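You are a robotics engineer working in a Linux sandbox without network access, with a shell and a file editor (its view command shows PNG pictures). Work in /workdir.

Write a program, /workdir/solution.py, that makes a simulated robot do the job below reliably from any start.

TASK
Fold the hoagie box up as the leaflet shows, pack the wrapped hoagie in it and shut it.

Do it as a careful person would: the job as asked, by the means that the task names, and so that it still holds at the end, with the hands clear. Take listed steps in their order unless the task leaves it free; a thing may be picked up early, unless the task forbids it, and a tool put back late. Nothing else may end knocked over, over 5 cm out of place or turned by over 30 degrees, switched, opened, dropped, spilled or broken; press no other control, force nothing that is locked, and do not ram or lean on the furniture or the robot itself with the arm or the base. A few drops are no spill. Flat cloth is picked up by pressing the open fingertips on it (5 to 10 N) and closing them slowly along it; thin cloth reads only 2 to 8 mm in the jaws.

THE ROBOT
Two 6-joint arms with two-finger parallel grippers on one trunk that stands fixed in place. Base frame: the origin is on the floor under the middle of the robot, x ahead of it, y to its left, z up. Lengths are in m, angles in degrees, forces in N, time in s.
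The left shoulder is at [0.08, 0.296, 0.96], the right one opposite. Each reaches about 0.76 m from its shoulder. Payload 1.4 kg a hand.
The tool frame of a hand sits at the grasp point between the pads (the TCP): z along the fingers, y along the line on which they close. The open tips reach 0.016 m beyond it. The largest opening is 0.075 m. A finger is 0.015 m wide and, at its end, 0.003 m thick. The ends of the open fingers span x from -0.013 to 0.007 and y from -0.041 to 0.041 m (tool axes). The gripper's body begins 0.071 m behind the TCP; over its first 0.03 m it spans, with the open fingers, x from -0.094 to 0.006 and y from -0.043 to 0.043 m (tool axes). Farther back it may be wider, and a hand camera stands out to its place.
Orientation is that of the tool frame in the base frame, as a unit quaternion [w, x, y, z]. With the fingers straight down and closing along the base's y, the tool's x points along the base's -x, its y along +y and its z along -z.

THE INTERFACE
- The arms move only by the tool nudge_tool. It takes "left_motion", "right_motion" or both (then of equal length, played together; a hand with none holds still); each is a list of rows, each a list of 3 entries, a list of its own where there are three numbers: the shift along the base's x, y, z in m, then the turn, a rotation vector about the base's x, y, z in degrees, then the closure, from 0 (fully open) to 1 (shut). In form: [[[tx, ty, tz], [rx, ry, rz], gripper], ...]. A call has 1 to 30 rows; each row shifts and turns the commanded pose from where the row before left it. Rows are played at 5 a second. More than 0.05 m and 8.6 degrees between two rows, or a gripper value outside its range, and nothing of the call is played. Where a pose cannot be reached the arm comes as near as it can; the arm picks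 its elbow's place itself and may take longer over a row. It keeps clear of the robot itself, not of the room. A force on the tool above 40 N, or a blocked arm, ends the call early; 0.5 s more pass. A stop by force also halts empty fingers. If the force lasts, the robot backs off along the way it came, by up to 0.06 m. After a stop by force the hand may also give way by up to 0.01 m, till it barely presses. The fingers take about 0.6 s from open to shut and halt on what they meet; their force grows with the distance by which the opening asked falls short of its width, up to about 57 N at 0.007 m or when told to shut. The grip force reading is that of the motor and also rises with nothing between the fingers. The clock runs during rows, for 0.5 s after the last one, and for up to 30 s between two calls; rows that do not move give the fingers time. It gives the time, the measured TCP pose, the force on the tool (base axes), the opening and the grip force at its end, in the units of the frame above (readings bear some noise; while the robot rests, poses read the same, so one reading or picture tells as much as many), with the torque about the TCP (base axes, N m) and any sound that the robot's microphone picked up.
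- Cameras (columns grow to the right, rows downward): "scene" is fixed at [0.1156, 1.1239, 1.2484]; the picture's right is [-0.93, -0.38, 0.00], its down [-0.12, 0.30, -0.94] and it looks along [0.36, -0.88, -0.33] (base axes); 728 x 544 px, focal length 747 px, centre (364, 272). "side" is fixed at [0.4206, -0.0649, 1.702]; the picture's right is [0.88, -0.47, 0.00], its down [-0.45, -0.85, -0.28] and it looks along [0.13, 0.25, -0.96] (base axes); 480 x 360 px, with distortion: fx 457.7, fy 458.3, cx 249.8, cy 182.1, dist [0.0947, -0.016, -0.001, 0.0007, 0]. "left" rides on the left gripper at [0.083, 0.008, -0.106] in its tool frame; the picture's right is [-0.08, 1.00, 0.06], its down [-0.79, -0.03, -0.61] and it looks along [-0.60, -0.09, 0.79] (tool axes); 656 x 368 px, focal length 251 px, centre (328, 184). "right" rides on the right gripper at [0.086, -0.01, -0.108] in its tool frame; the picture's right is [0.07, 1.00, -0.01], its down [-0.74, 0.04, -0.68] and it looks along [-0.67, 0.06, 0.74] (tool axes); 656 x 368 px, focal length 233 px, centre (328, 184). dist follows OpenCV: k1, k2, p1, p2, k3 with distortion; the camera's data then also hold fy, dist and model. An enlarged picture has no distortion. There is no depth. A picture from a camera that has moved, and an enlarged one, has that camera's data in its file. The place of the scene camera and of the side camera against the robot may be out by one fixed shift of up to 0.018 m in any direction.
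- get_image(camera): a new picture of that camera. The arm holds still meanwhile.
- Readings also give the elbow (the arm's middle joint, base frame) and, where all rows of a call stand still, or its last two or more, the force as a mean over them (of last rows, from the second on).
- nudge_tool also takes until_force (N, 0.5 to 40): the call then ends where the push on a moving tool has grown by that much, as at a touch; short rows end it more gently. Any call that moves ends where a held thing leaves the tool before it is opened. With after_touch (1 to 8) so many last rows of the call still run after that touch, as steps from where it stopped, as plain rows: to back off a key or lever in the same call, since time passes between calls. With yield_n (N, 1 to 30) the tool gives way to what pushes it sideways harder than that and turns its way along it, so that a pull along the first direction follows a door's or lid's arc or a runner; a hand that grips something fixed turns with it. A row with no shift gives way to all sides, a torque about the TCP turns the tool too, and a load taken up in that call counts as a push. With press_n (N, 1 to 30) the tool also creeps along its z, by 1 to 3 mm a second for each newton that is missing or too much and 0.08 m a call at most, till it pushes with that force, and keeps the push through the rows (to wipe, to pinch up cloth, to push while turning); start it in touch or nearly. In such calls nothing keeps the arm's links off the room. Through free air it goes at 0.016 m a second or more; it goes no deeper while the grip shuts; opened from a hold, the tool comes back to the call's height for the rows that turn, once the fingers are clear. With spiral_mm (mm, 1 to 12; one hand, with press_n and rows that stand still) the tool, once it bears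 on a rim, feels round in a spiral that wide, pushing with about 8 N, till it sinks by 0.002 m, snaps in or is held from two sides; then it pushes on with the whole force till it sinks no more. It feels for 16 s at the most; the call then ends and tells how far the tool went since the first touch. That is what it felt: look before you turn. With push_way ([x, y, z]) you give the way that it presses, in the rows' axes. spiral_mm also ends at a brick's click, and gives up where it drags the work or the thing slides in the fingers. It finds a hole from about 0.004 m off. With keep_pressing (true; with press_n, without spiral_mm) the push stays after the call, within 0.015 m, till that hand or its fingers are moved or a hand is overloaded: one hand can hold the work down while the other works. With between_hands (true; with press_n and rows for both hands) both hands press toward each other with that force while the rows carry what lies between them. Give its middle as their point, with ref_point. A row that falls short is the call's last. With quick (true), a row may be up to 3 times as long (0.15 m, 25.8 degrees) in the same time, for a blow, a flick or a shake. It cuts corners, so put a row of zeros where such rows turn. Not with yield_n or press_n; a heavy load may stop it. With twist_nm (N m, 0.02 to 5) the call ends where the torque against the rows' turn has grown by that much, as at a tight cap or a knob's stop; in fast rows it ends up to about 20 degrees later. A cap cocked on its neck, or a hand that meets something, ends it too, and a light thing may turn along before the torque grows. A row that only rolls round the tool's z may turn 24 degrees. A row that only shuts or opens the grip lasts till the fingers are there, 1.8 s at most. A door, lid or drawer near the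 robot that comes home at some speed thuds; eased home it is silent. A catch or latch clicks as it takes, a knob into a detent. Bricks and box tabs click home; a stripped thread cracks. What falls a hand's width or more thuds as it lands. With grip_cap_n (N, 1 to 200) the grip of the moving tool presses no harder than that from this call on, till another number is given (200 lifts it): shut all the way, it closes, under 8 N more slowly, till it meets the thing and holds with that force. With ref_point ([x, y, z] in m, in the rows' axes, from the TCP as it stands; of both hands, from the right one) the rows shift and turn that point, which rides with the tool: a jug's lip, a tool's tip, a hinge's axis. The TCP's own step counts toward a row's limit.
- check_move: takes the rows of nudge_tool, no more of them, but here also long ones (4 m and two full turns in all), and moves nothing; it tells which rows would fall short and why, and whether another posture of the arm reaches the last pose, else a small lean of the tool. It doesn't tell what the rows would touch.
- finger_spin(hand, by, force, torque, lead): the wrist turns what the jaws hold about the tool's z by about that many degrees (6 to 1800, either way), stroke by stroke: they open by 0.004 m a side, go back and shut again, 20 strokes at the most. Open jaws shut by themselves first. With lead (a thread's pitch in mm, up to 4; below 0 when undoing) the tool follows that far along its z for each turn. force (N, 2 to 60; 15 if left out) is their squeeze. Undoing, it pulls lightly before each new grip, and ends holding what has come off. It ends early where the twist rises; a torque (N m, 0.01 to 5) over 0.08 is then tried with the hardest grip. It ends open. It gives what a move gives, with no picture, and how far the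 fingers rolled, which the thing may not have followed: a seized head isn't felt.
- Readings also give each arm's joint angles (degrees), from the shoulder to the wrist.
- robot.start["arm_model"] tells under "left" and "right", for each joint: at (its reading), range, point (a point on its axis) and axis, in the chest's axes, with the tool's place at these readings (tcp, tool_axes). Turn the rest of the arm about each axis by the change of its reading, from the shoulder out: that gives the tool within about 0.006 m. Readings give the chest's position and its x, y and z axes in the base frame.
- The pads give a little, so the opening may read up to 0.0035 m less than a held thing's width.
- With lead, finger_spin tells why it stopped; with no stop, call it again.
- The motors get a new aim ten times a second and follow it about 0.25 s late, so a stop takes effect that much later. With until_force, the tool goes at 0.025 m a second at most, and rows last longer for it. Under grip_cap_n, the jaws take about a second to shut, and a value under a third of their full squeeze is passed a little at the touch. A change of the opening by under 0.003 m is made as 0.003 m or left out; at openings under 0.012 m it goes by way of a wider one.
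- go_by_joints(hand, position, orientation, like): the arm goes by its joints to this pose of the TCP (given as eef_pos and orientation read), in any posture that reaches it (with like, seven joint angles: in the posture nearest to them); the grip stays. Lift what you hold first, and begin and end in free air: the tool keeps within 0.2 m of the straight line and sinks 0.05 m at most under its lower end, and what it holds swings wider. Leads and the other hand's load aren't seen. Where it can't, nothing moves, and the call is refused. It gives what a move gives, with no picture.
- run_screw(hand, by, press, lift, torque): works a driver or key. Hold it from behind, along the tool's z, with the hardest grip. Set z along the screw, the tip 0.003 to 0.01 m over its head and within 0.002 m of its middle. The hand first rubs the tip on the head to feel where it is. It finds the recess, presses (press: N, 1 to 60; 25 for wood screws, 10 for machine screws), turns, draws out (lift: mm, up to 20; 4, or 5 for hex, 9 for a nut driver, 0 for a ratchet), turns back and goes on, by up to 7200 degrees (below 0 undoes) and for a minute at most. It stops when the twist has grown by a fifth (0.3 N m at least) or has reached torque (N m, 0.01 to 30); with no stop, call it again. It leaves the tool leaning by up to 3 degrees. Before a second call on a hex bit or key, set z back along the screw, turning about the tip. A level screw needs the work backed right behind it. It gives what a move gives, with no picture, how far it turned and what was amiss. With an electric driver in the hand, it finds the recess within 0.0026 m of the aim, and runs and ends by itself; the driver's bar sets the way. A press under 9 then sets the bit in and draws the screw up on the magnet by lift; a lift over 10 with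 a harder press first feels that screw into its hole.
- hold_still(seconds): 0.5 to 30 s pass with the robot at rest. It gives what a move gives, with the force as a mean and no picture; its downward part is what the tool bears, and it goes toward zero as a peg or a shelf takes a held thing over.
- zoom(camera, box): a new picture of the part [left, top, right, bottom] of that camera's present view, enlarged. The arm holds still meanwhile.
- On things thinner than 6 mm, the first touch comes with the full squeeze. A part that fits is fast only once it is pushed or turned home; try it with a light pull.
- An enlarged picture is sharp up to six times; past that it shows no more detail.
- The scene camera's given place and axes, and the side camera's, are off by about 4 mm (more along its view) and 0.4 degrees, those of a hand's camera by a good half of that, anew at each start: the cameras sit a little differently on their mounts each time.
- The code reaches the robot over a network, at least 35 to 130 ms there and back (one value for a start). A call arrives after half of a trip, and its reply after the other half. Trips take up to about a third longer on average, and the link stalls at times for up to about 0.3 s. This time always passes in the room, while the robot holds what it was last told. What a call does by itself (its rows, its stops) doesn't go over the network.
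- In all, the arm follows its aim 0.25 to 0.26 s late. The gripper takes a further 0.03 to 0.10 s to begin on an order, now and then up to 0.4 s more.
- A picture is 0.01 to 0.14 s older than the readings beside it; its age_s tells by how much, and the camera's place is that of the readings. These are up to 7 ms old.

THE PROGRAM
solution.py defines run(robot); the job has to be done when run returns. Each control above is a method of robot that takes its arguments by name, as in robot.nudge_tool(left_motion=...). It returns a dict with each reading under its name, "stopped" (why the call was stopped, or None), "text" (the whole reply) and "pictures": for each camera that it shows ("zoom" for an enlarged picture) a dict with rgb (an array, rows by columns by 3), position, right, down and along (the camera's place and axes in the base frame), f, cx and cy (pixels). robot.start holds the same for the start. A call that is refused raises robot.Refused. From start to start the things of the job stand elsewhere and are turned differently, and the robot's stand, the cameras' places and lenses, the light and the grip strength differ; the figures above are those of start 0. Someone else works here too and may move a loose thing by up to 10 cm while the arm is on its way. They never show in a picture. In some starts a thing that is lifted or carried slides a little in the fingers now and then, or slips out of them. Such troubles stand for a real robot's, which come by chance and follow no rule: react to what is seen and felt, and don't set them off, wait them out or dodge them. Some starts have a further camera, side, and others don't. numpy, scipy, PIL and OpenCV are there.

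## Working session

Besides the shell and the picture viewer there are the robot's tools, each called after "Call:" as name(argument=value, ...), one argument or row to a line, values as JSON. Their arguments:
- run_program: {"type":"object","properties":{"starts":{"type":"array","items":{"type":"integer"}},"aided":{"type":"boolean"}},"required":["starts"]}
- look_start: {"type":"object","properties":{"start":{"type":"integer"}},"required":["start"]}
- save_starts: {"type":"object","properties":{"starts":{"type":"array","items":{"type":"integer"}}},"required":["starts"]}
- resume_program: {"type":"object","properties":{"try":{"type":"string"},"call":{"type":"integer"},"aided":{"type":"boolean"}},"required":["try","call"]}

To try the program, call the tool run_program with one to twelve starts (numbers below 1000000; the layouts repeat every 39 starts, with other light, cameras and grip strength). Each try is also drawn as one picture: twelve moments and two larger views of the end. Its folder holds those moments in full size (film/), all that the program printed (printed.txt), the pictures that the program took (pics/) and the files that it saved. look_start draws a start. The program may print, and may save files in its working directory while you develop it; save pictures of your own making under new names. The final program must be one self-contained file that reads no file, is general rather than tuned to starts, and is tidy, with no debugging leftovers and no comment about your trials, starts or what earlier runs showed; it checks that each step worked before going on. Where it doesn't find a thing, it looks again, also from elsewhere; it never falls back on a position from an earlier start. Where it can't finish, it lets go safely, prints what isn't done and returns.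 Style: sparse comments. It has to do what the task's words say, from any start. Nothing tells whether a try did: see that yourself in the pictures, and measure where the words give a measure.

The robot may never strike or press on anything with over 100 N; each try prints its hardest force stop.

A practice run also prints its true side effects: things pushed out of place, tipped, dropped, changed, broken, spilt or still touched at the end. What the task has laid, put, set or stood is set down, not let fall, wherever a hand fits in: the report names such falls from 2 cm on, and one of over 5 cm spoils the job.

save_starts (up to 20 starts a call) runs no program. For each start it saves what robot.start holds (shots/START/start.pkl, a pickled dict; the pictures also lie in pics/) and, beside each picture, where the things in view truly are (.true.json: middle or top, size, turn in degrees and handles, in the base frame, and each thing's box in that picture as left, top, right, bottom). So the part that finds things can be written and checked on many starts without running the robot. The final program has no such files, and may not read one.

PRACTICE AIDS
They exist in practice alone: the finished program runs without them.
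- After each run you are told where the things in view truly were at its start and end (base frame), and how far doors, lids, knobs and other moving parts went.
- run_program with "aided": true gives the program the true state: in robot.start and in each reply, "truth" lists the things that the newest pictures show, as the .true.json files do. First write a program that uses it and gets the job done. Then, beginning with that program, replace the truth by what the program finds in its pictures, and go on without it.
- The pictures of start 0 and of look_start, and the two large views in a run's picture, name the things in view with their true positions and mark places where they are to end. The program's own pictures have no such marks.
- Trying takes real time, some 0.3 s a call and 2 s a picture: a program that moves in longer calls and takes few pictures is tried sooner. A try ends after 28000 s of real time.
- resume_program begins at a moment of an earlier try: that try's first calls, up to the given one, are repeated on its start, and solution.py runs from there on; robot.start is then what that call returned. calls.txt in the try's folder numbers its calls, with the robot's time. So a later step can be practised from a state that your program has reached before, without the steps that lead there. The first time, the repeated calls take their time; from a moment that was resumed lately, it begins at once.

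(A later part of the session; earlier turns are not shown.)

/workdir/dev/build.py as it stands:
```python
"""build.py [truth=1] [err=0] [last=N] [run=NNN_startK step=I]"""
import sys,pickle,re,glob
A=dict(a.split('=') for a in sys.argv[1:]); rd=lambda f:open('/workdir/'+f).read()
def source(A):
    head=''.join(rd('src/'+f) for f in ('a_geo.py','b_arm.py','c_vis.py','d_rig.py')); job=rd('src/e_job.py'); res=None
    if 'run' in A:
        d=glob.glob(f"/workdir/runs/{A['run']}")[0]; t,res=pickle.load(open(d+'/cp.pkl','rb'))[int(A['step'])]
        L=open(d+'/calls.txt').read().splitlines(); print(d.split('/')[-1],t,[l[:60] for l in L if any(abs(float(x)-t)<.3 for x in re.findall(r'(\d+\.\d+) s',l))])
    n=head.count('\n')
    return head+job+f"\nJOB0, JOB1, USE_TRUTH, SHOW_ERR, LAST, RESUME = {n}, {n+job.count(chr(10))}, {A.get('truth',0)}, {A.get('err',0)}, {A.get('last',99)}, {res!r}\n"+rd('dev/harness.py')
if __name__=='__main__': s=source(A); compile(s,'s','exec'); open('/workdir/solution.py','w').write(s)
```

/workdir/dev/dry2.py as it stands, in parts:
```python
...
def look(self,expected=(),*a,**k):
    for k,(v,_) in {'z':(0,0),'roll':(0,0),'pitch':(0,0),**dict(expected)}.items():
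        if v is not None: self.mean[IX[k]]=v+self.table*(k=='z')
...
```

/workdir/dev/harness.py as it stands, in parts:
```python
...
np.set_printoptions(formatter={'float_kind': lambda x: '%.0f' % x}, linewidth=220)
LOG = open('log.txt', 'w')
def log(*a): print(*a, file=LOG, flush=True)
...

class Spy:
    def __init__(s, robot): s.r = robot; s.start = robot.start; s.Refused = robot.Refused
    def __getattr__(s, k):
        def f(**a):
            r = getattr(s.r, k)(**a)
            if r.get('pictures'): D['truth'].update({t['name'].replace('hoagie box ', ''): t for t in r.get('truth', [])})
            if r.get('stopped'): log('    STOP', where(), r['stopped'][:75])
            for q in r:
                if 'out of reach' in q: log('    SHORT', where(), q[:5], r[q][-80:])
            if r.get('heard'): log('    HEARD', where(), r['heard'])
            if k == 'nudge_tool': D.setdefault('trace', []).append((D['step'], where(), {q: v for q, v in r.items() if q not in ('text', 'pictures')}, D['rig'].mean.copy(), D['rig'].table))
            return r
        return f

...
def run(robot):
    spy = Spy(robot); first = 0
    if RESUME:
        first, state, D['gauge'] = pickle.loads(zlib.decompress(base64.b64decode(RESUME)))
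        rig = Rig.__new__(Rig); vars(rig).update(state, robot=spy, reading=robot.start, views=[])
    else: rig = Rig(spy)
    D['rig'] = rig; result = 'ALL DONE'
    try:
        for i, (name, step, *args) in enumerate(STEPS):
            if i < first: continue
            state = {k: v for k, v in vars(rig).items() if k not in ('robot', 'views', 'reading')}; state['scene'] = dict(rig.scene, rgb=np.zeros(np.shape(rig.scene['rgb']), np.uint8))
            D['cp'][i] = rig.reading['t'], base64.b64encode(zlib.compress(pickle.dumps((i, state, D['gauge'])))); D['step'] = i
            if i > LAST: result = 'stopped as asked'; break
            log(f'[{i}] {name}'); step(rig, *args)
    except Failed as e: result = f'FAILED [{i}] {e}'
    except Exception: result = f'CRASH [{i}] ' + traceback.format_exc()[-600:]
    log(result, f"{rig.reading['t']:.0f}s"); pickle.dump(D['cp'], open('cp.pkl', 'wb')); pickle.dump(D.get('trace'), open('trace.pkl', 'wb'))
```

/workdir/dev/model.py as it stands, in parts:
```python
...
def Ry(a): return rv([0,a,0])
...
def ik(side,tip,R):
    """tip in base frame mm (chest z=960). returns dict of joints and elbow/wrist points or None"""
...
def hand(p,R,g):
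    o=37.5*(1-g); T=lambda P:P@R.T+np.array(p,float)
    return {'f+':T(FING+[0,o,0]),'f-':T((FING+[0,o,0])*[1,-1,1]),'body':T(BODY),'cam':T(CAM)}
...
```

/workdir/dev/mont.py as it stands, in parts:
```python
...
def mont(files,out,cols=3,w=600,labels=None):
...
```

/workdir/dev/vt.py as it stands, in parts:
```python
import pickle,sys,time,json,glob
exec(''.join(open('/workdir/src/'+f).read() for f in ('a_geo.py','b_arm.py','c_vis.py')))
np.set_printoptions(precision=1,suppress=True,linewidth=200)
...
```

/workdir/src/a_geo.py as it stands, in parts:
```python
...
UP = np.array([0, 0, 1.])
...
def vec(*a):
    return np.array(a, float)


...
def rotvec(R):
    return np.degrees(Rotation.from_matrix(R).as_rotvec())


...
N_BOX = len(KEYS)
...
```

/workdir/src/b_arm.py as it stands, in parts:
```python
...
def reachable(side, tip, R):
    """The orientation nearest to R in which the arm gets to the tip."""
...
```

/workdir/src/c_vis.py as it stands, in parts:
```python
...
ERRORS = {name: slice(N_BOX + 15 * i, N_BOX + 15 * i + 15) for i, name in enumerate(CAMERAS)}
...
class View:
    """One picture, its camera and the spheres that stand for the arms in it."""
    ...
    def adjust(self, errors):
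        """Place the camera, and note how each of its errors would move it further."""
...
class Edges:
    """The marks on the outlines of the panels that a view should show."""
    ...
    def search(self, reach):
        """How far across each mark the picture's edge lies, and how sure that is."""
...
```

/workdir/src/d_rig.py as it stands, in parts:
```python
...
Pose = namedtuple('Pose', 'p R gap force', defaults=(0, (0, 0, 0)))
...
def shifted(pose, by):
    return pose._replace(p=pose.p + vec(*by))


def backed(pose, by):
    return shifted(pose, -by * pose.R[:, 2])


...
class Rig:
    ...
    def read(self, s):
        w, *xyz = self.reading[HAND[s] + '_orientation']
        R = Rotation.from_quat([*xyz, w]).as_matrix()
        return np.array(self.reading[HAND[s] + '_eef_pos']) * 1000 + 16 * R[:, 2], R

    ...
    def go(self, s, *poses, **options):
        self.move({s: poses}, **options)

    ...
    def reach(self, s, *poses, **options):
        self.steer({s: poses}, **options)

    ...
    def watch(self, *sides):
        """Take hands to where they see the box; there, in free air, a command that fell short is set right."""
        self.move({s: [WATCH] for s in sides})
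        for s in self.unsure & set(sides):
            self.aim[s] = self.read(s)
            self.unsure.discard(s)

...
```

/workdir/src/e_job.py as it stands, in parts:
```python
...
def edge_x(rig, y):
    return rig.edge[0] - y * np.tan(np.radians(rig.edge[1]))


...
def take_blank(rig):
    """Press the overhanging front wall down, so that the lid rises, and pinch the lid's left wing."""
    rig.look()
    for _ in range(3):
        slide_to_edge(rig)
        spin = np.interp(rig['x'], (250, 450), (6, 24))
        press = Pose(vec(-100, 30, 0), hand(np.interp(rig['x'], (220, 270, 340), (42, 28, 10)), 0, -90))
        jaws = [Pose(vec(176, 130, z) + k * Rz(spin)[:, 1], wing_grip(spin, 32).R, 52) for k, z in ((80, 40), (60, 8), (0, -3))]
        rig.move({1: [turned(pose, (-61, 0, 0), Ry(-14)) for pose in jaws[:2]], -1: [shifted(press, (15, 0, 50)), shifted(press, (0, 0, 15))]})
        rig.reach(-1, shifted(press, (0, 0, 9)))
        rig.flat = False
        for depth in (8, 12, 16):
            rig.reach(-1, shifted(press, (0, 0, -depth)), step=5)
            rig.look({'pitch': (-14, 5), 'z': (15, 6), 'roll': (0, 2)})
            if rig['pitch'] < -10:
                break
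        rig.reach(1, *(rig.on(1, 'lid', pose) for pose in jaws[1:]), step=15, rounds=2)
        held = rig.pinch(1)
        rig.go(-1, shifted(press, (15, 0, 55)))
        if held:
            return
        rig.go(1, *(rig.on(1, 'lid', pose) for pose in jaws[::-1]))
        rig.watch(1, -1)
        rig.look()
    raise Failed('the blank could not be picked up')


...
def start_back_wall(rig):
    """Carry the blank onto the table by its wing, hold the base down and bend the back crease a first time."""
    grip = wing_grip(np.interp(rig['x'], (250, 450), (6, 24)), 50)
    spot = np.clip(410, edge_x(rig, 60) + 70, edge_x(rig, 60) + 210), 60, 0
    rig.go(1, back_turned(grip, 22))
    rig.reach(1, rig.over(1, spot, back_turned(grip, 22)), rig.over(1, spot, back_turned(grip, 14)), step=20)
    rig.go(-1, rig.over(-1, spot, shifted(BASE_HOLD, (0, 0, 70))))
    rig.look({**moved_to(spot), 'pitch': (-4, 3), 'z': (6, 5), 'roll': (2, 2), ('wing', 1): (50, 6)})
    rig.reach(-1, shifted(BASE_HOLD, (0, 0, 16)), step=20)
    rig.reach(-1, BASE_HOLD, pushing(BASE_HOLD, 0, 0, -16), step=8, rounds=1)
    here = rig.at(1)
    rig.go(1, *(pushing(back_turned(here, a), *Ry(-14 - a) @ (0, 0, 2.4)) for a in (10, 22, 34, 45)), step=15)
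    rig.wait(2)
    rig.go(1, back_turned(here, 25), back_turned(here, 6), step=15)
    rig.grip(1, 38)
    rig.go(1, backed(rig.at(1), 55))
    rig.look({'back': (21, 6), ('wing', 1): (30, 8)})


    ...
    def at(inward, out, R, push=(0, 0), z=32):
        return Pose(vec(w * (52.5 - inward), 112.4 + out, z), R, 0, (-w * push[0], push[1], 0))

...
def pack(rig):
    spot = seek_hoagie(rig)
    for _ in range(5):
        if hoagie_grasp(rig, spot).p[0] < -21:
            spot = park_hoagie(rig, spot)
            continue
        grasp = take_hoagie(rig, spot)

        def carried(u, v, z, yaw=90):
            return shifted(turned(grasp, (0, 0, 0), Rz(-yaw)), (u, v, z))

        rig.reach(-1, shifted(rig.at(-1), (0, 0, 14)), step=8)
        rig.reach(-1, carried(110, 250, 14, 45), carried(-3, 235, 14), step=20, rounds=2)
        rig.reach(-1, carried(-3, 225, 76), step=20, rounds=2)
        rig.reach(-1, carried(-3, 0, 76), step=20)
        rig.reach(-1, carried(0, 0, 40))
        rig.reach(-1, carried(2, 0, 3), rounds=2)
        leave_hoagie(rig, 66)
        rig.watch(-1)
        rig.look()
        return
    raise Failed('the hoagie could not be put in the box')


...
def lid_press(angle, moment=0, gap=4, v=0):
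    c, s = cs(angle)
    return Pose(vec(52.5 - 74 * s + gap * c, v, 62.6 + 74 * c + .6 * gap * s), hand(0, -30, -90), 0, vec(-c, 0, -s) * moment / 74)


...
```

Call:
run_program(
  starts=[10],
  aided=true,
)

```text
start 10: the program ran to its end; ended at 193 s after 174 calls; force stops 0; side effects: hoagie box front is still touched; picture: runs/071_start10/film.png
truly, at the start (base frame, m): hoagie box middle [0.439, 0.093, 0.732], turned -92.0 degrees; wrapped hoagie middle [0.616, -0.139, 0.753], turned -10.0 degrees; hoagie box inside top [0.443, 0.093, 0.733], turned -92.0 degrees; hoagie box right front ear middle [0.353, -0.04, 0.732], turned to -0.0 degrees (shut 90.0, open 0.0); hoagie box right inner wall middle [0.432, -0.12, 0.732], turned to 0.0 degrees (shut 90.0, open 0.0); hoagie box right wall top middle [0.433, -0.087, 0.732], turned to 0.0 degrees (shut 90.0, open 0.0); hoagie box right outer wall middle [0.435, -0.053, 0.732], turned to 0.0 degrees (shut 90.0, open 0.0); hoagie box left front ear middle [0.362, 0.231, 0.732], turned to -0.0 degrees (shut 90.0, open 0.0); hoagie box front wall middle [0.357, 0.096, 0.732], turned to -0.0 degrees (shut 90.0, open 0.0); hoagie box left outer wall middle [0.444, 0.24, 0.732], turned to -0.0 degrees (shut 90.0, open 0.0); hoagie box right back ear middle [0.516, -0.045, 0.732], turned to 0.0 degrees (shut 90.0, open 0.0); hoagie box left wall top middle [0.445, 0.273, 0.732], turned to 0.0 degrees (shut 90.0, open 0.0); hoagie box left inner wall middle [0.446, 0.307, 0.732], turned to 0.0 degrees (shut 90.0, open 0.0); hoagie box left back ear middle [0.525, 0.226, 0.732], turned to 0.0 degrees (shut 90.0, open 0.0); hoagie box back wall middle [0.522, 0.09, 0.732], turned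 to -0.0 degrees (shut 90.0, open 0.0); hoagie box right lid wing middle [0.6, -0.039, 0.732], turned to 0.0 degrees (shut 90.0, open 0.0)
truly, at the end (base frame, m): hoagie box middle [0.403, 0.004, 0.732], turned -90.0 degrees; wrapped hoagie middle [0.618, -0.192, 0.753], turned 9.0 degrees; hoagie box inside top [0.407, 0.004, 0.733], turned -90.0 degrees; hoagie box front wall middle [0.349, 0.004, 0.762], turned to 86.9 degrees (shut 90.0, open 0.0); hoagie box right front ear middle [0.349, -0.132, 0.761], turned to 0.7 degrees (shut 90.0, open 0.0); hoagie box back wall middle [0.455, 0.004, 0.762], turned to 91.0 degrees (shut 90.0, open 0.0); hoagie box right outer wall middle [0.403, -0.143, 0.732], turned to 0.5 degrees (shut 90.0, open 0.0); hoagie box lid middle [0.467, 0.004, 0.842], turned to -15.2 degrees (shut 90.0, open 0.0); hoagie box right back ear middle [0.466, -0.129, 0.761], turned to -28.2 degrees (shut 90.0, open 0.0); hoagie box left lid wing middle [0.457, 0.128, 0.845], turned to 27.5 degrees (shut 90.0, open 0.0); hoagie box right wall top middle [0.403, -0.177, 0.732], turned to 0.1 degrees (shut 90.0, open 0.0); hoagie box right lid wing middle [0.467, -0.123, 0.842], turned to 0.0 degrees (shut 90.0, open 0.0); hoagie box left inner wall middle [0.404, 0.217, 0.732], turned to -0.0 degrees (shut 90.0, open 0.0); hoagie box left front ear middle [0.349, 0.139, 0.761], turned to 0.0 degrees (shut 90.0, open 0.0); hoagie box left wall top middle [0.403, 0.184, 0.732], turned to 0.1 degrees (shut 90.0, open 0.0); hoagie box right inner wall middle [0.403, -0.21, 0.733], turned to 0.0 degrees (shut 90.0, open 0.0)
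truly, parts that move: hoagie box right front ear turns from 90 (shut) to 0 (open) degrees: -0 at the start, -0 to 0.8 on the way, 0.7 at the end; hoagie box right inner wall turns from 90 (shut) to 0 (open) degrees: 0 at the start, 0 to 0 on the way, 0 at the end; hoagie box right wall top turns from 90 (shut) to 0 (open) degrees: 0 at the start, 0 to 0.1 on the way, 0.1 at the end; hoagie box right outer wall turns from 90 (shut) to 0 (open) degrees: 0 at the start, 0 to 1.2 on the way, 0.5 at the end; hoagie box left front ear turns from 90 (shut) to 0 (open) degrees: -0 at the start, -0 to -0 on the way, 0 at the end; hoagie box front wall turns from 90 (shut) to 0 (open) degrees: -0 at the start, -5.9 to 88.6 on the way, 86.9 at the end; hoagie box left outer wall turns from 90 (shut) to 0 (open) degrees: -0 at the start, -0.1 to 1.1 on the way, 0.4 at the end; hoagie box right back ear turns from 90 (shut) to 0 (open) degrees: 0 at the start, -76.7 to 0 on the way, -28.2 at the end
```

```bash
cd /workdir && cat > dev/last.sh <<'E'
#!/bin/bash
for d in $(ls -d /workdir/runs/*|tail -${1:-1}); do echo "== ${d##*/}"; cat $d/log.txt; done; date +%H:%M
E
dev/last.sh
```

```text
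== 071_start10
[0] finding the box
  #0 6s survey:39 x=438 y=95
[1] moving the hoagie aside
  #9 hoagie [614 -139 -10] err [-2 -2 -0 -0]
  #10 hoagie [613 -137 -11] err [-2 -0 -0 -1]
  #11 hoagie [615 -191 8] err [-2 -1 -0 -1]
[2] picking up the blank
  #14 66s drag:161 x=359 y=65 yaw=4
  #16 77s drag:161 x=349 y=62
  #18 86s drag:161 x=346
  #19 95s take_blank:200 x=341 z=24 pit=-22 ERR z-3
[3] bending the back wall
  #20 105s start_back_wall:241 x=405 z=4 pit=-2 yaw=-0 B=4 L=5 lw=49
    SHORT start_back_wall:243 right  (row 17: the arm would meet the robot's body; short by 0.005 m and 1.0 degrees)
  #21 122s start_back_wall:250 z=-0 B=18 L=-1 lw=28
[4] folding the back wall
  #22 134s fold_back_wall:264 x=402 B=64
  #23 161s fold_back_wall:274 B=96 L=-13 lbe=-44 rbe=-44
[5] folding the front wall
  #24 172s take_front:305 x=415 y=67 z=11 pit=8 yaw=-4 B=82 lbe=-37 ERR z+3
  #25 173s take_front:305 x=423 z=32 pit=24 ERR z-5
  #26 185s take_front:326 x=432 y=71 z=-0 pit=-0 F=89 B=91 rbe=-28 ERR rbe-15
  #27 192s take_front:335 x=402 y=5 yaw=0
CRASH [6] Traceback (most recent call last):
  File "solution.py", line 1390, in run
    D['cp'][i] = rig.reading['t'], base64.b64encode(zlib.compress(pickle.dumps((i, state, D['gauge'])))); D['step'] = i
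                                                                  ~~~~~~~~~~~~^^^^^^^^^^^^^^^^^^^^^^^^
_pickle.PicklingError: Can't pickle <class '<run_path>.Pose'>: import of module '<run_path>' failed
 192s
10:24
```

```bash
cd /workdir && python3 - <<'E'
import pickle,numpy as np
def ray(n,px):
    p=pickle.load(open(f'shots/{n}/start.pkl','rb'))['pictures']['scene']; e=np.array(p['position'])*1000
    u,v=np.array(px)*728/700 if p['rgb'].shape[1]==728 else np.array(px)*p['rgb'].shape[1]/700
    return e,np.array(p['right'])*(u-p['cx'])+np.array(p['down'])*(v-p['cy'])+np.array(p['along'])*p['f']
def lev(n,px,z):
    e,d=ray(n,px); return e+d*(z-e[2])/d[2]
for n,z,a,b,c in ((29,736,(78,368),(199,240),(106,99)),(38,741,(97,385),(297,256),(220,94))):
    A,B=lev(n,a,z),lev(n,b,z); w=(A-B)/np.linalg.norm(A-B); e,d=ray(n,c); C=e+d*((B-e)@w)/(d@w); print(n,A.round(),B.round(),C.round())
T=lev(29,(494,402),893); e,d=ray(29,(490,455)); print(T, e+d*(T[1]-e[1])/d[1])
E
grep -i -l leaflet shots/29/pics/*.true.json
```

```text
29 [672. 385. 736.] [743. -20. 736.] [880.   4. 994.]
38 [720. 365. 741.] [678. -45. 741.] [ 826.  -60. 1002.]
[162.22362847 490.334442   893.        ] [159.88715057 490.334442   841.59568623]
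```

```bash
cd /workdir && python3 - <<'E'
import pickle,numpy as np,cv2,sys
sys.path.insert(0,'dev'); from mont import mont
L=pickle.load(open('dev/layouts.pkl','rb')); ims=[]; N=(21,12,33,27,7,14)
for n in N:
    p=pickle.load(open(f'shots/{n}/start.pkl','rb'))['pictures']['scene']; e=np.array(p['position'])*1000; R=np.array([p[k] for k in ('right','down','along')]); im=p['rgb'][...,::-1].copy()
    def pr(*x): q=R@(np.array(x)-e); return tuple(int(a) for a in (p['cx']+p['f']*q[0]/q[2],p['cy']+p['f']*q[1]/q[2]))
    for x,c in ((650,(0,255,0)),(700,(0,0,255))): cv2.line(im,pr(x,-60,L[n][1][2]),pr(x,260,L[n][1][2]),c,1)
    ims.append(im)
mont(ims,'view/m.png',3,480,[str(n) for n in N])
E
```

```text
(no output)
```

View /workdir/view/m.png

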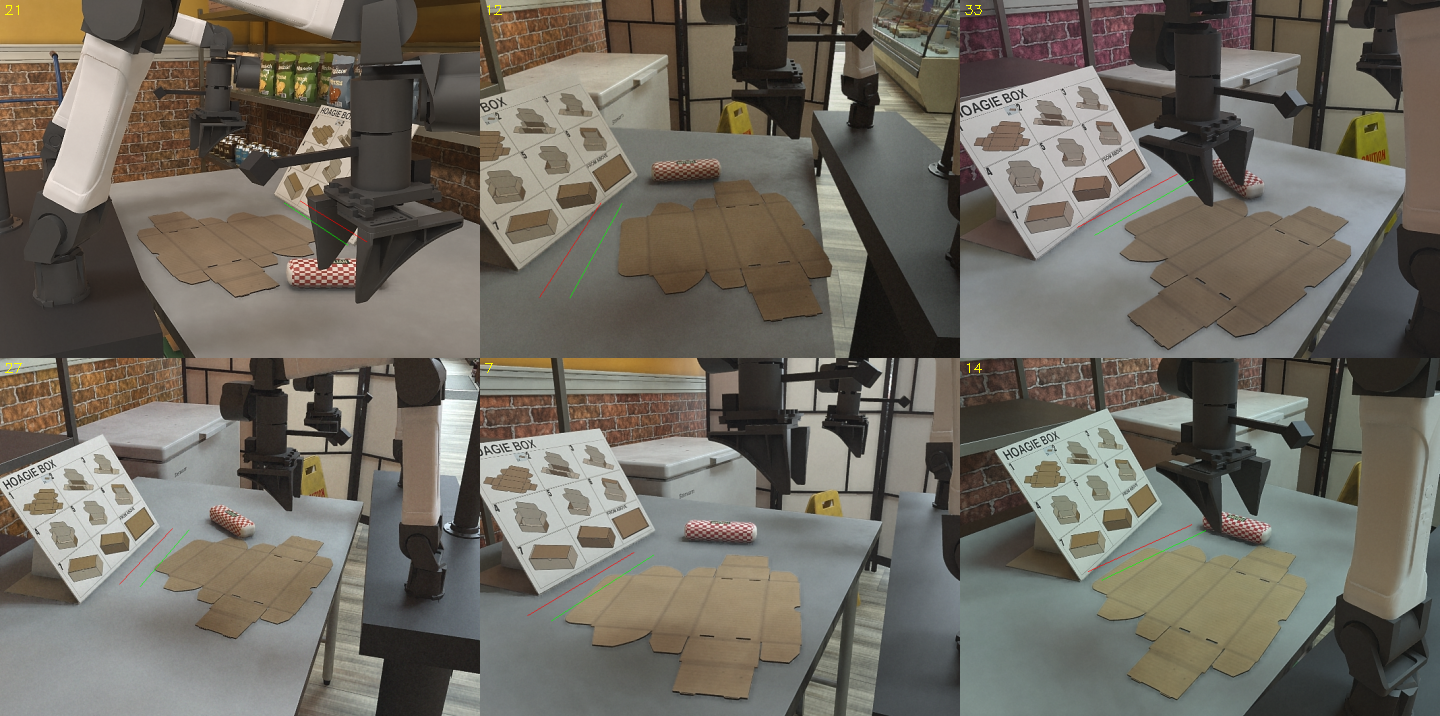

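```bash
cd /workdir && cat > /tmp/s.py <<'E'
import sys; sys.path.insert(0,'/workdir/dev'); sys.argv=sys.argv[:1]
import model as M, numpy as np, build
exec(compile(build.source({}).split('# ======== dev')[0],'s','exec'))
mir=np.diag([1.,-1,1])
def clear(x,a,b,c,v=30,table=741):
    R=mir@hand(a,b,c)@mir; o=[]
    for du,z,pit in ((0,15,0),(0,-10,-22)):
        tip=vec(x-100+du,60-v,table+z); H=np.vstack(list(M.hand(tip,R,1).values()))[::3]
        q=M.ik(-1,tip,R)
        if not q['pts']: return -99,-99,99,99
        st=np.hypot(np.maximum(H[:,0]-155,0),np.maximum(abs(H[:,2]-867)-26,0)).min()
        Q=H[np.linalg.norm(H-tip,axis=1)>40]; n=Ry(pit)@UP; bl=((Q-vec(x-61,0,table+3))@n).min()
        o.append((st,bl,abs(q['j'][4]),np.linalg.norm(rotvec(reachable(-1,tip,R)@R.T))))
    o=np.array(o); return o[:,0].min(),o[:,1].min(),o[:,2].max(),o[:,3].max()
for x in (224,250,275):
    res=[(clear(x,a,b,c),(a,b,c)) for a in range(15,60,5) for b in range(-40,21,10) for c in range(-180,181,15)]
    res=[r for r in res if r[0][2]<66 and r[0][3]<1]; res.sort(key=lambda r:-min(r[0][0],r[0][1]))
    print(x,[(r[1],np.round(r[0][:3]).tolist()) for r in res[:5]])
E
python3 /tmp/s.py
```

```text
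224 [((15, -40, -90), [0.0, 8.0, 26.0]), ((15, -40, -75), [0.0, 15.0, 27.0]), ((15, -40, -60), [0.0, 15.0, 28.0]), ((15, -40, -45), [0.0, 12.0, 29.0]), ((15, -40, 165), [0.0, 14.0, 21.0])]
250 [((35, 0, -90), [8.0, 11.0, 31.0]), ((35, -10, -90), [7.0, 11.0, 35.0]), ((40, 0, -90), [16.0, 4.0, 34.0]), ((35, -20, -90), [4.0, 8.0, 40.0]), ((40, -10, -105), [7.0, 4.0, 39.0])]
275 [((25, 0, -90), [17.0, 16.0, 22.0]), ((25, -10, -90), [16.0, 18.0, 27.0]), ((30, -10, -90), [24.0, 15.0, 31.0]), ((25, -10, -75), [16.0, 14.0, 27.0]), ((30, 0, -90), [25.0, 14.0, 26.0])]
```

```bash
cd /workdir && sed -i '/^for x in/,$d; s/((0,15,0),(0,-10,-22))/((DU,10,0),(DU,-8,-16))/' /tmp/s.py && cat >> /tmp/s.py <<'E'
for x,DU in ((224,0),(224,15),(251,8)):
    res=[(clear(x,a,b,c,80),(a,b,c)) for a in range(25,70,6) for b in range(-60,1,12) for c in range(-180,180,18)]
    res=[r for r in res if r[0][2]<66 and r[0][3]<1]; res.sort(key=lambda r:-min(r[0][0],r[0][1]))
    print(x,[(r[1],np.round(r[0][:3]).tolist()) for r in res[:5]])
E
python3 /tmp/s.py; grep -n "def hand" -A22 dev/model.py
```

```text
224 [((25, -48, -72), [0.0, 6.0, 44.0]), ((25, -48, -54), [0.0, 5.0, 45.0]), ((25, -36, -90), [0.0, 12.0, 37.0]), ((25, -36, -72), [0.0, 12.0, 38.0]), ((25, -36, -54), [0.0, 10.0, 39.0])]
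224 [((43, 0, -90), [10.0, 2.0, 35.0]), ((43, -12, -90), [8.0, 1.0, 41.0]), ((37, -24, -90), [0.0, 5.0, 43.0]), ((37, 0, -90), [0.0, 7.0, 31.0]), ((43, -12, -108), [0.0, 2.0, 42.0])]
251 [((31, 0, -90), [10.0, 12.0, 26.0]), ((37, -12, -90), [18.0, 9.0, 37.0]), ((31, -12, -90), [9.0, 13.0, 32.0]), ((31, -12, -72), [10.0, 9.0, 32.0]), ((37, 0, -90), [20.0, 9.0, 30.0])]
45:def hand(p,R,g):
46-    o=37.5*(1-g); T=lambda P:P@R.T+np.array(p,float)
47-    return {'f+':T(FING+[0,o,0]),'f-':T((FING+[0,o,0])*[1,-1,1]),'body':T(BODY),'cam':T(CAM)}
48-def arm(pts,s=8):
49-    out=[]
50-    for a,b,r in ((pts[1],pts[2],38),(pts[2],pts[3],36)):
51-        for t in np.linspace(0,1,int(np.linalg.norm(b-a)/s)+2): out.append((*(a+(b-a)*t),r))
52-    return np.array(out)
53-# panels: name -> (parent, pivot(u,v), axis(u,v), polygon in flat coordinates)
54-PAN={'base':(None,None,None,[(-52.5,-115.7),(52.5,-115.7),(52.5,115.7),(-52.5,115.7)]),
55- 'F':('base',(-52.5,0),(0,1),[(-52.5,-112.4),(-52.5,112.4),(-113.5,112.4),(-113.5,-112.4)]),
56- 'B':('base',(52.5,0),(0,-1),[(52.5,-112.4),(113.6,-112.4),(113.6,112.4),(52.5,112.4)]),
57- 'Lid':('B',(113.6,0),(0,-1),[(113.6,-104.8),(215.1,-104.8),(215.1,104.8),(113.6,104.8)]),
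58- 'T':('Lid',(215.1,0),(0,-1),[(215.1,-100),(255,-100),(269.5,-85),(269.5,85),(255,100),(215.1,100)])}
59-for c,s in (('l',1),('r',-1)):
60-    m=lambda P:[(u,v*s) for u,v in P]
61-    ear=[(55,112.4),(111,112.4),(111,136),(94.5,160.5),(55,160.5)]
62-    PAN[c+'fe']=('F',(0,112.4*s),(s,0),m([(-u,v) for u,v in ear])); PAN[c+'be']=('B',(0,112.4*s),(s,0),m(ear))
63-    PAN[c+'w']=('Lid',(0,104.8*s),(s,0),m([(115,104.8),(208,104.8),(190,156),(157,156),(138,146),(123,128)]))
64-    PAN[c+'o']=('base',(0,115.7*s),(s,0),m([(-53,115.7),(53,115.7),(53,176.8),(-53,176.8)]))
65-    PAN[c+'t']=(c+'o',(0,176.8*s),(s,0),m([(-50,176.8),(50,176.8),(50,183.5),(-50,183.5)]))
66-    PAN[c+'i']=(c+'t',(0,183.5*s),(s,0),m([(-50,183.5),(50,183.5),(47,244),(-47,244)]))
67-def frames(A):
```

```bash
cd /workdir && sed -n 606p src/e_job.py && cat > dev/ed.py <<'E'
def sub(f,*pairs):
    f=f if '/' in f else '/workdir/src/'+{'a':'a_geo','b':'b_arm','c':'c_vis','d':'d_rig','e':'e_job'}[f]+'.py'
    s=open(f).read()
    for a,b in zip(pairs[::2],pairs[1::2]):
        assert s.count(a)==1,(s.count(a),a); s=s.replace(a,b)
    open(f,'w').write(s)
def func(f,name,text):
    """replace a whole top-level function or method"""
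    import re
    f='/workdir/src/'+{'a':'a_geo','b':'b_arm','c':'c_vis','d':'d_rig','e':'e_job'}[f]+'.py'; s=open(f).read()
    m=re.search(r'^( *)def '+name+r'\(.*\n(?:(?:\1 .*)?\n)*',s,re.M); old=m[0].rstrip('\n')
    open(f,'w').write(s.replace(old,text.strip('\n')))
E
python3 - <<'E'
import sys; sys.path.insert(0,'dev'); from ed import *
sub('e',"""        press = Pose(vec(-100, 30, 0), hand(np.interp(rig['x'], (220, 270, 340), (42, 28, 10)), 0, -90))
""","""        lever = np.interp(rig['x'], (225, 275), (22, 38))
        press = Pose(vec(edge_x(rig, rig['y']) - rig['x'] - lever, 30, 3), hand(np.interp(rig['x'], (225, 340), (41, 10)), 0, -90))
""","[shifted(press, (15, 0, 50)), shifted(press, (0, 0, 15))]","[shifted(press, (100, 0, 70)), shifted(press, (15, 0, 16))]",
"rig.reach(-1, shifted(press, (0, 0, 9)))","rig.reach(-1, shifted(press, (0, 0, 6)))",
"""        for depth in (8, 12, 16):
            rig.reach(-1, shifted(press, (0, 0, -depth)), step=5)
            rig.look({'pitch': (-14, 5), 'z': (15, 6), 'roll': (0, 2)})""","""        for slope in (.22, .32, .42):
            rig.reach(-1, shifted(press, (0, 0, -slope * lever)), step=5)
            rig.look({'pitch': (-15, 6), 'z': (16, 7), 'roll': (0, 2)})""",
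"rig.go(-1, shifted(press, (15, 0, 55)))","rig.go(-1, backed(press, 65))",
"spot = np.clip(410, edge_x(rig, 60) + 70, edge_x(rig, 60) + 210), 60, 0","spot = max(420, edge_x(rig, 60) + 70), 60, 0",
"    rig.watch(-1)\n    rig.go(1, lid_press(82","    rig.go(-1, shifted(rig.at(-1), (-10, 110, 30)))\n    rig.watch(-1)\n    rig.go(1, lid_press(82")
sub('dev/harness.py',"state['scene'] = dict(","state['hold'] = rig.hold and tuple(rig.hold); state['scene'] = dict(","reading=robot.start, views=[])","reading=robot.start, views=[]); rig.hold = rig.hold and Pose(*rig.hold)")
E
sed -i 's/abs(\([AP]\)\[:,2\]-865)-28/abs(\1[:,2]-867)-26/' dev/dry2.py; python3 dev/dry2.py 29 38 2>&1 | grep -v -e /lw -e bend; python3 dev/build.py truth=1 err=1
```

```text
    rig.watch(-1)
29 time 430
38 time 428
0 survey:38 [L j3 -168 @29]
```

Call:
run_program(
  starts=[10,29],
  aided=true,
)

```text
start 10: the program ran to its end; ended at 511 s after 385 calls; force stops 0; side effects: hoagie box front is still touched; picture: runs/072_start10/film.png
truly, at the start (base frame, m): hoagie box middle [0.439, 0.093, 0.732], turned -92.0 degrees; wrapped hoagie middle [0.616, -0.139, 0.753], turned -10.0 degrees; hoagie box inside top [0.443, 0.093, 0.733], turned -92.0 degrees; hoagie box right front ear middle [0.353, -0.04, 0.732], turned to -0.0 degrees (shut 90.0, open 0.0); hoagie box right inner wall middle [0.432, -0.12, 0.732], turned to 0.0 degrees (shut 90.0, open 0.0); hoagie box right wall top middle [0.433, -0.087, 0.732], turned to 0.0 degrees (shut 90.0, open 0.0); hoagie box right outer wall middle [0.435, -0.053, 0.732], turned to 0.0 degrees (shut 90.0, open 0.0); hoagie box left front ear middle [0.362, 0.231, 0.732], turned to -0.0 degrees (shut 90.0, open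 0.0); hoagie box front wall middle [0.357, 0.096, 0.732], turned to -0.0 degrees (shut 90.0, open 0.0); hoagie box left outer wall middle [0.444, 0.24, 0.732], turned to -0.0 degrees (shut 90.0, open 0.0); hoagie box right back ear middle [0.516, -0.045, 0.732], turned to 0.0 degrees (shut 90.0, open 0.0); hoagie box left wall top middle [0.445, 0.273, 0.732], turned to 0.0 degrees (shut 90.0, open 0.0); hoagie box left inner wall middle [0.446, 0.307, 0.732], turned to 0.0 degrees (shut 90.0, open 0.0); hoagie box left back ear middle [0.525, 0.226, 0.732], turned to 0.0 degrees (shut 90.0, open 0.0); hoagie box back wall middle [0.522, 0.09, 0.732], turned to -0.0 degrees (shut 90.0, open 0.0); hoagie box right lid wing middle [0.6, -0.039, 0.732], turned to 0.0 degrees (shut 90.0, open 0.0)
truly, at the end (base frame, m): hoagie box middle [0.407, -0.002, 0.733], turned -93.0 degrees; wrapped hoagie middle [0.624, -0.188, 0.753], turned 8.0 degrees; hoagie box inside top [0.411, -0.002, 0.734], turned -93.0 degrees; hoagie box front wall middle [0.353, 0.001, 0.762], turned to 88.6 degrees (shut 90.0, open 0.0); hoagie box left front ear middle [0.381, 0.116, 0.762], turned to 80.8 degrees (shut 90.0, open 0.0); hoagie box left outer wall middle [0.414, 0.145, 0.733], turned to 0.7 degrees (shut 90.0, open 0.0); hoagie box right wall top middle [0.401, -0.114, 0.795], turned to 74.9 degrees (shut 90.0, open 0.0); hoagie box back wall middle [0.467, -0.004, 0.763], turned to 74.9 degrees (shut 90.0, open 0.0); hoagie box right front ear middle [0.371, -0.113, 0.762], turned to 89.5 degrees (shut 90.0, open 0.0); hoagie box left back ear middle [0.477, 0.13, 0.761], turned to -11.2 degrees (shut 90.0, open 0.0); hoagie box left wall top middle [0.415, 0.179, 0.733],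 turned to 0.4 degrees (shut 90.0, open 0.0); hoagie box right outer wall middle [0.401, -0.117, 0.763], turned to 89.7 degrees (shut 90.0, open 0.0); hoagie box right inner wall middle [0.401, -0.11, 0.765], turned to 104.2 degrees (shut 90.0, open 0.0); hoagie box right lid wing middle [0.488, -0.132, 0.84], turned to 6.1 degrees (shut 90.0, open 0.0); hoagie box lid middle [0.496, -0.006, 0.839], turned to -11.6 degrees (shut 90.0, open 0.0); hoagie box left lid wing middle [0.503, 0.121, 0.838], turned to -2.5 degrees (shut 90.0, open 0.0)
truly, parts that move: hoagie box right front ear turns from 90 (shut) to 0 (open) degrees: -0 at the start, -0 to 142.8 on the way, 89.5 at the end; hoagie box right inner wall turns from 90 (shut) to 0 (open) degrees: 0 at the start, 0 to 108.5 on the way, 104.2 at the end; hoagie box right wall top turns from 90 (shut) to 0 (open) degrees: 0 at the start, -1.5 to 76.9 on the way, 74.9 at the end; hoagie box right outer wall turns from 90 (shut) to 0 (open) degrees: 0 at the start, -3.6 to 90 on the way, 89.7 at the end; hoagie box left front ear turns from 90 (shut) to 0 (open) degrees: -0 at the start, -0 to 143.7 on the way, 80.8 at the end; hoagie box front wall turns from 90 (shut) to 0 (open) degrees: -0 at the start, -7.2 to 92.7 on the way, 88.6 at the end; hoagie box left outer wall turns from 90 (shut) to 0 (open) degrees: -0 at the start, -0 to 5.8 on the way, 0.7 at the end; hoagie box right back ear turns from 90 (shut) to 0 (open) degrees: 0 at the start, -76.6 to 5 on the way, -36.5 at the end

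start 29: the program ran to its end; ended at 96 s after 112 calls; force stops 1, the hardest at 40 N; side effects: hoagie box front is still touched; picture: runs/072_start29/film.png
truly, at the start (base frame, m): hoagie box middle [0.304, 0.204, 0.745], turned -89.0 degrees; wrapped hoagie middle [0.553, -0.054, 0.766], turned 15.0 degrees; hoagie box inside top [0.308, 0.204, 0.746], turned -89.0 degrees; hoagie box left back ear middle [0.382, 0.341, 0.745], turned to 0.0 degrees (shut 90.0, open 0.0); hoagie box left outer wall middle [0.3, 0.35, 0.745], turned to -0.0 degrees (shut 90.0, open 0.0); hoagie box left wall top middle [0.299, 0.384, 0.745], turned to 0.0 degrees (shut 90.0, open 0.0); hoagie box back wall middle [0.387, 0.205, 0.745], turned to -0.0 degrees (shut 90.0, open 0.0); hoagie box left lid wing middle [0.465, 0.334, 0.745], turned to 0.0 degrees (shut 90.0, open 0.0); hoagie box left inner wall middle [0.299, 0.417, 0.745], turned to 0.0 degrees (shut 90.0, open 0.0); hoagie box left front ear middle [0.219, 0.337, 0.745], turned to -0.0 degrees (shut 90.0, open 0.0); hoagie box lid middle [0.468, 0.207, 0.745], turned to -0.0 degrees (shut 90.0, open 0.0); hoagie box front wall middle [0.221, 0.202, 0.745], turned to -0.0 degrees (shut 90.0, open 0.0); hoagie box tuck flap middle [0.546, 0.209, 0.745], turned to -0.0 degrees (shut 90.0, open 0.0); hoagie box right back ear middle [0.388, 0.07, 0.745], turned to 0.0 degrees (shut 90.0, open 0.0); hoagie box right outer wall middle [0.307, 0.057, 0.745], turned to 0.0 degrees (shut 90.0, open 0.0); hoagie box right lid wing middle [0.471, 0.08, 0.745], turned to 0.0 degrees (shut 90.0, open 0.0)
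truly, at the end (base frame, m): hoagie box middle [0.229, 0.068, 0.746], turned -88.0 degrees; wrapped hoagie middle [0.624, -0.185, 0.766], turned 9.0 degrees; hoagie box inside top [0.233, 0.068, 0.748], turned -88.0 degrees; hoagie box front wall middle [0.147, 0.066, 0.74], turned to -0.0 degrees (shut 90.0, open 0.0); hoagie box left lid wing middle [0.39, 0.199, 0.758], turned to 0.0 degrees (shut 90.0, open 0.0); hoagie box right front ear middle [0.152, -0.07, 0.739], turned to 0.0 degrees (shut 90.0, open 0.0); hoagie box left back ear middle [0.307, 0.206, 0.753], turned to 0.0 degrees (shut 90.0, open 0.0); hoagie box right outer wall middle [0.233, -0.079, 0.746], turned to 0.0 degrees (shut 90.0, open 0.0); hoagie box back wall middle [0.312, 0.07, 0.753], turned to -0.6 degrees (shut 90.0, open 0.0); hoagie box right wall top middle [0.234, -0.112, 0.746], turned to 0.1 degrees (shut 90.0, open 0.0); hoagie box left front ear middle [0.144, 0.201, 0.74], turned to 0.0 degrees (shut 90.0, open 0.0); hoagie box right back ear middle [0.314, -0.065, 0.752], turned to 0.0 degrees (shut 90.0, open 0.0); hoagie box left wall top middle [0.224, 0.248, 0.747], turned to 0.1 degrees (shut 90.0, open 0.0); hoagie box left inner wall middle [0.223, 0.281, 0.747], turned to -0.0 degrees (shut 90.0, open 0.0); hoagie box left outer wall middle [0.225, 0.214, 0.747], turned to 0.0 degrees (shut 90.0, open 0.0); hoagie box lid middle [0.393, 0.073, 0.758], turned to -0.0 degrees (shut 90.0, open 0.0)
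truly, parts that move: hoagie box left back ear turns from 90 (shut) to 0 (open) degrees: 0 at the start, 0 to 0 on the way, 0 at the end; hoagie box left outer wall turns from 90 (shut) to 0 (open) degrees: -0 at the start, -0 to -0 on the way, 0 at the end; hoagie box left wall top turns from 90 (shut) to 0 (open) degrees: 0 at the start, 0 to 0.1 on the way, 0.1 at the end; hoagie box back wall turns from 90 (shut) to 0 (open) degrees: -0 at the start, -0.6 to -0 on the way, -0.6 at the end; hoagie box left lid wing turns from 90 (shut) to 0 (open) degrees: 0 at the start, 0 to 0 on the way, 0 at the end; hoagie box left inner wall turns from 90 (shut) to 0 (open) degrees: 0 at the start, 0 to 0 on the way, -0 at the end; hoagie box left front ear turns from 90 (shut) to 0 (open) degrees: -0 at the start, -0 to -0 on the way, 0 at the end; hoagie box lid turns from 90 (shut) to 0 (open) degrees: -0 at the start, -0 to -0 on the way, -0 at the end
```

```bash
cd /workdir && dev/last.sh 2
```

```text
== 072_start10
[0] finding the box
  #0 6s survey:39 x=438 y=95
[1] moving the hoagie aside
  #9 hoagie [615 -139 -11] err [-1 -2 -0 -1]
  #10 hoagie [580 -177 -10] err [2 3 -0 -2]
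  #11 hoagie [574 -180 -7] err [-4 0 -0 0]
  #12 hoagie [619 -187 8] err [-4 -1 -0 0]
[2] picking up the blank
  #15 70s drag:161 x=358 y=66 yaw=4
  #17 80s drag:161 x=347 y=61
  #18 88s take_blank:201 x=344 z=19 pit=-17 F=-3
[3] bending the back wall
  #19 99s start_back_wall:242 x=415 z=3 pit=-2 yaw=-0 F=1 B=4 L=5 lw=49
  #20 115s start_back_wall:251 z=-0 B=18 L=-0 lw=27 ERR T-4
[4] folding the back wall
  #21 127s fold_back_wall:265 x=412 B=64
  #22 154s fold_back_wall:275 B=96 L=-14 lbe=-43 rbe=-43
[5] folding the front wall
  #23 165s take_front:306 x=425 y=66 z=9 pit=8 yaw=-4 B=82 lbe=-36 ERR z+4
  #24 167s take_front:306 x=438 y=71 z=25 pit=19
  #25 178s take_front:327 x=445 y=74 z=-0 pit=0 yaw=-7 F=89 B=91 rbe=-34 ERR rbe-9
  #26 186s take_front:336 x=398 y=7 yaw=1
[6] folding the left ears
  #27 212s fold_ear:373 lfe=81
  #28 237s fold_ear:373 B=96 lbe=80 ERR y-3 lbe+19
  #29 258s flatten_wing:397 lw=-3
[7] changing hands
  #30 266s leave_front:347 x=401 F=50 lbe=-11 ERR lbe+92
[8] holding the front wall
  #31 274s take_front:327 x=404 y=2 F=90
[9] folding the right ears
  #33 301s fold_ear:373 rfe=80
  #34 327s fold_ear:373 x=401 B=119 rbe=-8 ERR B-27 rbe+91
  #35 353s fold_ear:373 rbe=80 rw=6
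[10] folding the right side wall
  #36 357s start_side_wall:424 x=406 y=5 z=17 roll=-6 pit=6 F=85 B=94 lo=6 ERR B+23
  #37 374s start_side_wall:437 y=1 z=-0 roll=-0 pit=0 F=88 B=83 lo=1 ro=37 ri=4
    STOP roll_side_wall:453 stopped in row 2 (right hand): the held thing left the tool; the commanded 
  #38 402s roll_side_wall:465 B=76 rfe=90 rbe=85 ro=90 rt=75 ri=104 ERR rfe-7 rbe-9 ro-29 rt-39 ri-35
  #39 430s roll_side_wall:465  ERR rfe-8 rbe-8 ro-29 rt-44 ri-30
  #40 457s roll_side_wall:465 yaw=-2 ERR rfe-7 rbe-10 ro-29 rt-41 ri-33
  #41 484s roll_side_wall:465  ERR rfe-7 rbe-10 ro-29 rt-42 ri-32
  #42 511s roll_side_wall:465  ERR rfe-7 rbe-10 ro-29 rt-38 ri-37
FAILED [10] the right side wall did not click home 511s
== 072_start29
[0] finding the box
  #0 8s survey:39 x=299 y=201
[1] moving the hoagie aside
  #9 hoagie [546 -65 14] err [-1 -8 -0 -1]
  #10 hoagie [546 -59 14] err [-1 -2 -0 -1]
  #11 hoagie [622 -191 9] err [4 -2 -0 -0]
[2] picking up the blank
  #14 69s drag:161 x=232 y=80
  #16 79s drag:161 x=225 y=65
    SHORT take_blank:197 right 1 (row 1: the arm would meet the robot's body; short by 0.003 m and 0.0 degrees)
    SHORT take_blank:197 right 1 (row 1: the arm would meet the robot's body; short by 0.007 m and 0.0 degrees)
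    SHORT take_blank:197 right 1 (row 1: the arm would meet the robot's body; short by 0.009 m and 0.0 degrees)
  #17 88s take_blank:201  ERR z+16 roll-3 pit-6
  #18 91s take_blank:201 pit=-3 ERR z+7
  #19 93s take_blank:201  ERR z+7
    STOP take_blank:204 stopped in row 8 (left hand): the force on the tool passed its limit at 40 
FAILED [2] stopped in row 8 (left hand): the force on the tool passed its limit at 40 N (the readings are from after the stop); the commanded pose is now the measured one 96s
10:48
```

```bash
cd /workdir && cat > dev/lk.py <<'E'
"""lk.py RUN n1 n2.. [cams=012] [w=480] [o=t|e|n]: recorded looks, with the true (green) or estimated (red) outline"""
import sys,glob,pickle; sys.path.insert(0,'/workdir/dev'); ARGS=sys.argv[1:]; sys.argv=sys.argv[:1]
import build; from mont import mont
exec(compile(build.source({}).replace("open('log.txt', 'w')","sys.stdout").split('class Spy')[0],'s','exec'))
def looks(run):
    out=[]
    with open(glob.glob(f'/workdir/runs/{run.replace("_","_start")}*')[0]+'/looks.pkl' if '_' not in run else f'/workdir/runs/{run.replace("_","_start")}/looks.pkl','rb') as f:
        while f.peek(1): out.append(pickle.load(f))
    return out
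def unpack(p,mean):
    rgb=cv2.imdecode(p['jpg'],1)[...,::-1]
    v=View('scene',dict(rgb=rgb,f=1,cx=0,cy=0,position=[0,0,0],right=[1,0,0],down=[0,1,0],along=[0,0,1]),None,np.zeros(15),np.zeros((1,4)))
    vars(v).update({k:a for k,a in p.items() if k!='jpg'}); v.adjust(mean[ERRORS[v.name]]); return v
def overlay(v,*states):
    im=np.ascontiguousarray((255*(v.rgb[...,::-1]/255.)**.75).astype(np.uint8))
    for st,c in states:
        if st is not None:
            for p in Edges(v,st[:N_BOX]).pixels: cv2.circle(im,tuple(int(round(a)) for a in p),1,c,-1)
    return im
if __name__=='__main__':
    O=dict(a.split('=') for a in ARGS if '=' in a); ims=[]; lab=[]; cams=O.get('cams','012')
    for a in ARGS:
        if '=' in a: continue
        if '_' in a: L=looks(a); continue
        r=L[int(a)]
        for c in cams:
            v=unpack(r['views'][int(c)%len(r['views'])],r['mean']); o=O.get('o','n')
            ims.append(overlay(v,*[(r[k],col) for k,col in (('truth',(0,255,0)),('est',(0,0,255))) if k[0] in o and r['kind']=='box'])); lab.append(f"{a} {v.name}")
    mont(ims,'/workdir/view/m.png',int(O.get('cols',len(cams))),int(O.get('w',480)),lab)
E
python3 dev/lk.py 072_10 27 28 34 35; grep -n "ear" dev/e2[1236].py dev/walls.py dev/side.py dev/steps.py | head -20; python3 - <<'E'
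import pickle
T=pickle.load(open('/workdir/runs/072_start10/trace.pkl','rb'))
print([len(t[2].get('truth',[])) for t in T[::8]])
E
```

```text
dev/e22.py:12:    ear(b,s,-1,90,end=122); b.hint(lfe=80)
dev/e22.py:14:    ear(b,s,1,B,end=135,e0=-38); b.hint(lbe=80); B=ang(b,'B',85); b.frame()
dev/e23.py:7:    ear(b,s,1,B,end=128,e0=-38); b.hint(lbe=80); assert ang(b,'lbe',80)>65; B=ang(b,'B',85); b.frame()
dev/e26.py:12:    ear(b,s,-1,88,end=124); b.hint(rfe=80)
dev/e26.py:14:    ear(b,s,1,88,end=128,e0=-38); b.hint(rbe=80); assert ang(b,'rbe',80)>65; b.frame()
dev/side.py:29:            if 'heard' in b.r: break
dev/side.py:30:        if 'heard' in b.r: break
dev/side.py:41:def ear(b,s,w,wait=3,dv=20):
dev/steps.py:62:def earpose(w,th,e,r=30,l=30,d=7,M=0,up=0):
dev/steps.py:66:def ear(b,s,w,th,end=148,wait=3,e0=0):
dev/steps.py:67:    P=lambda e,**k:earpose(w,th,e,**k); k='lr'[s<0]+'bf'[w<0]+'e'; h=HAND[s]
[16, 16, 16, 16, 16, 16, 16, 16, 16, 16, 16, 16, 16, 16, 16, 16, 16, 16, 16, 16, 16, 16, 16, 16, 16, 16, 16, 16, 16, 16, 16]
```

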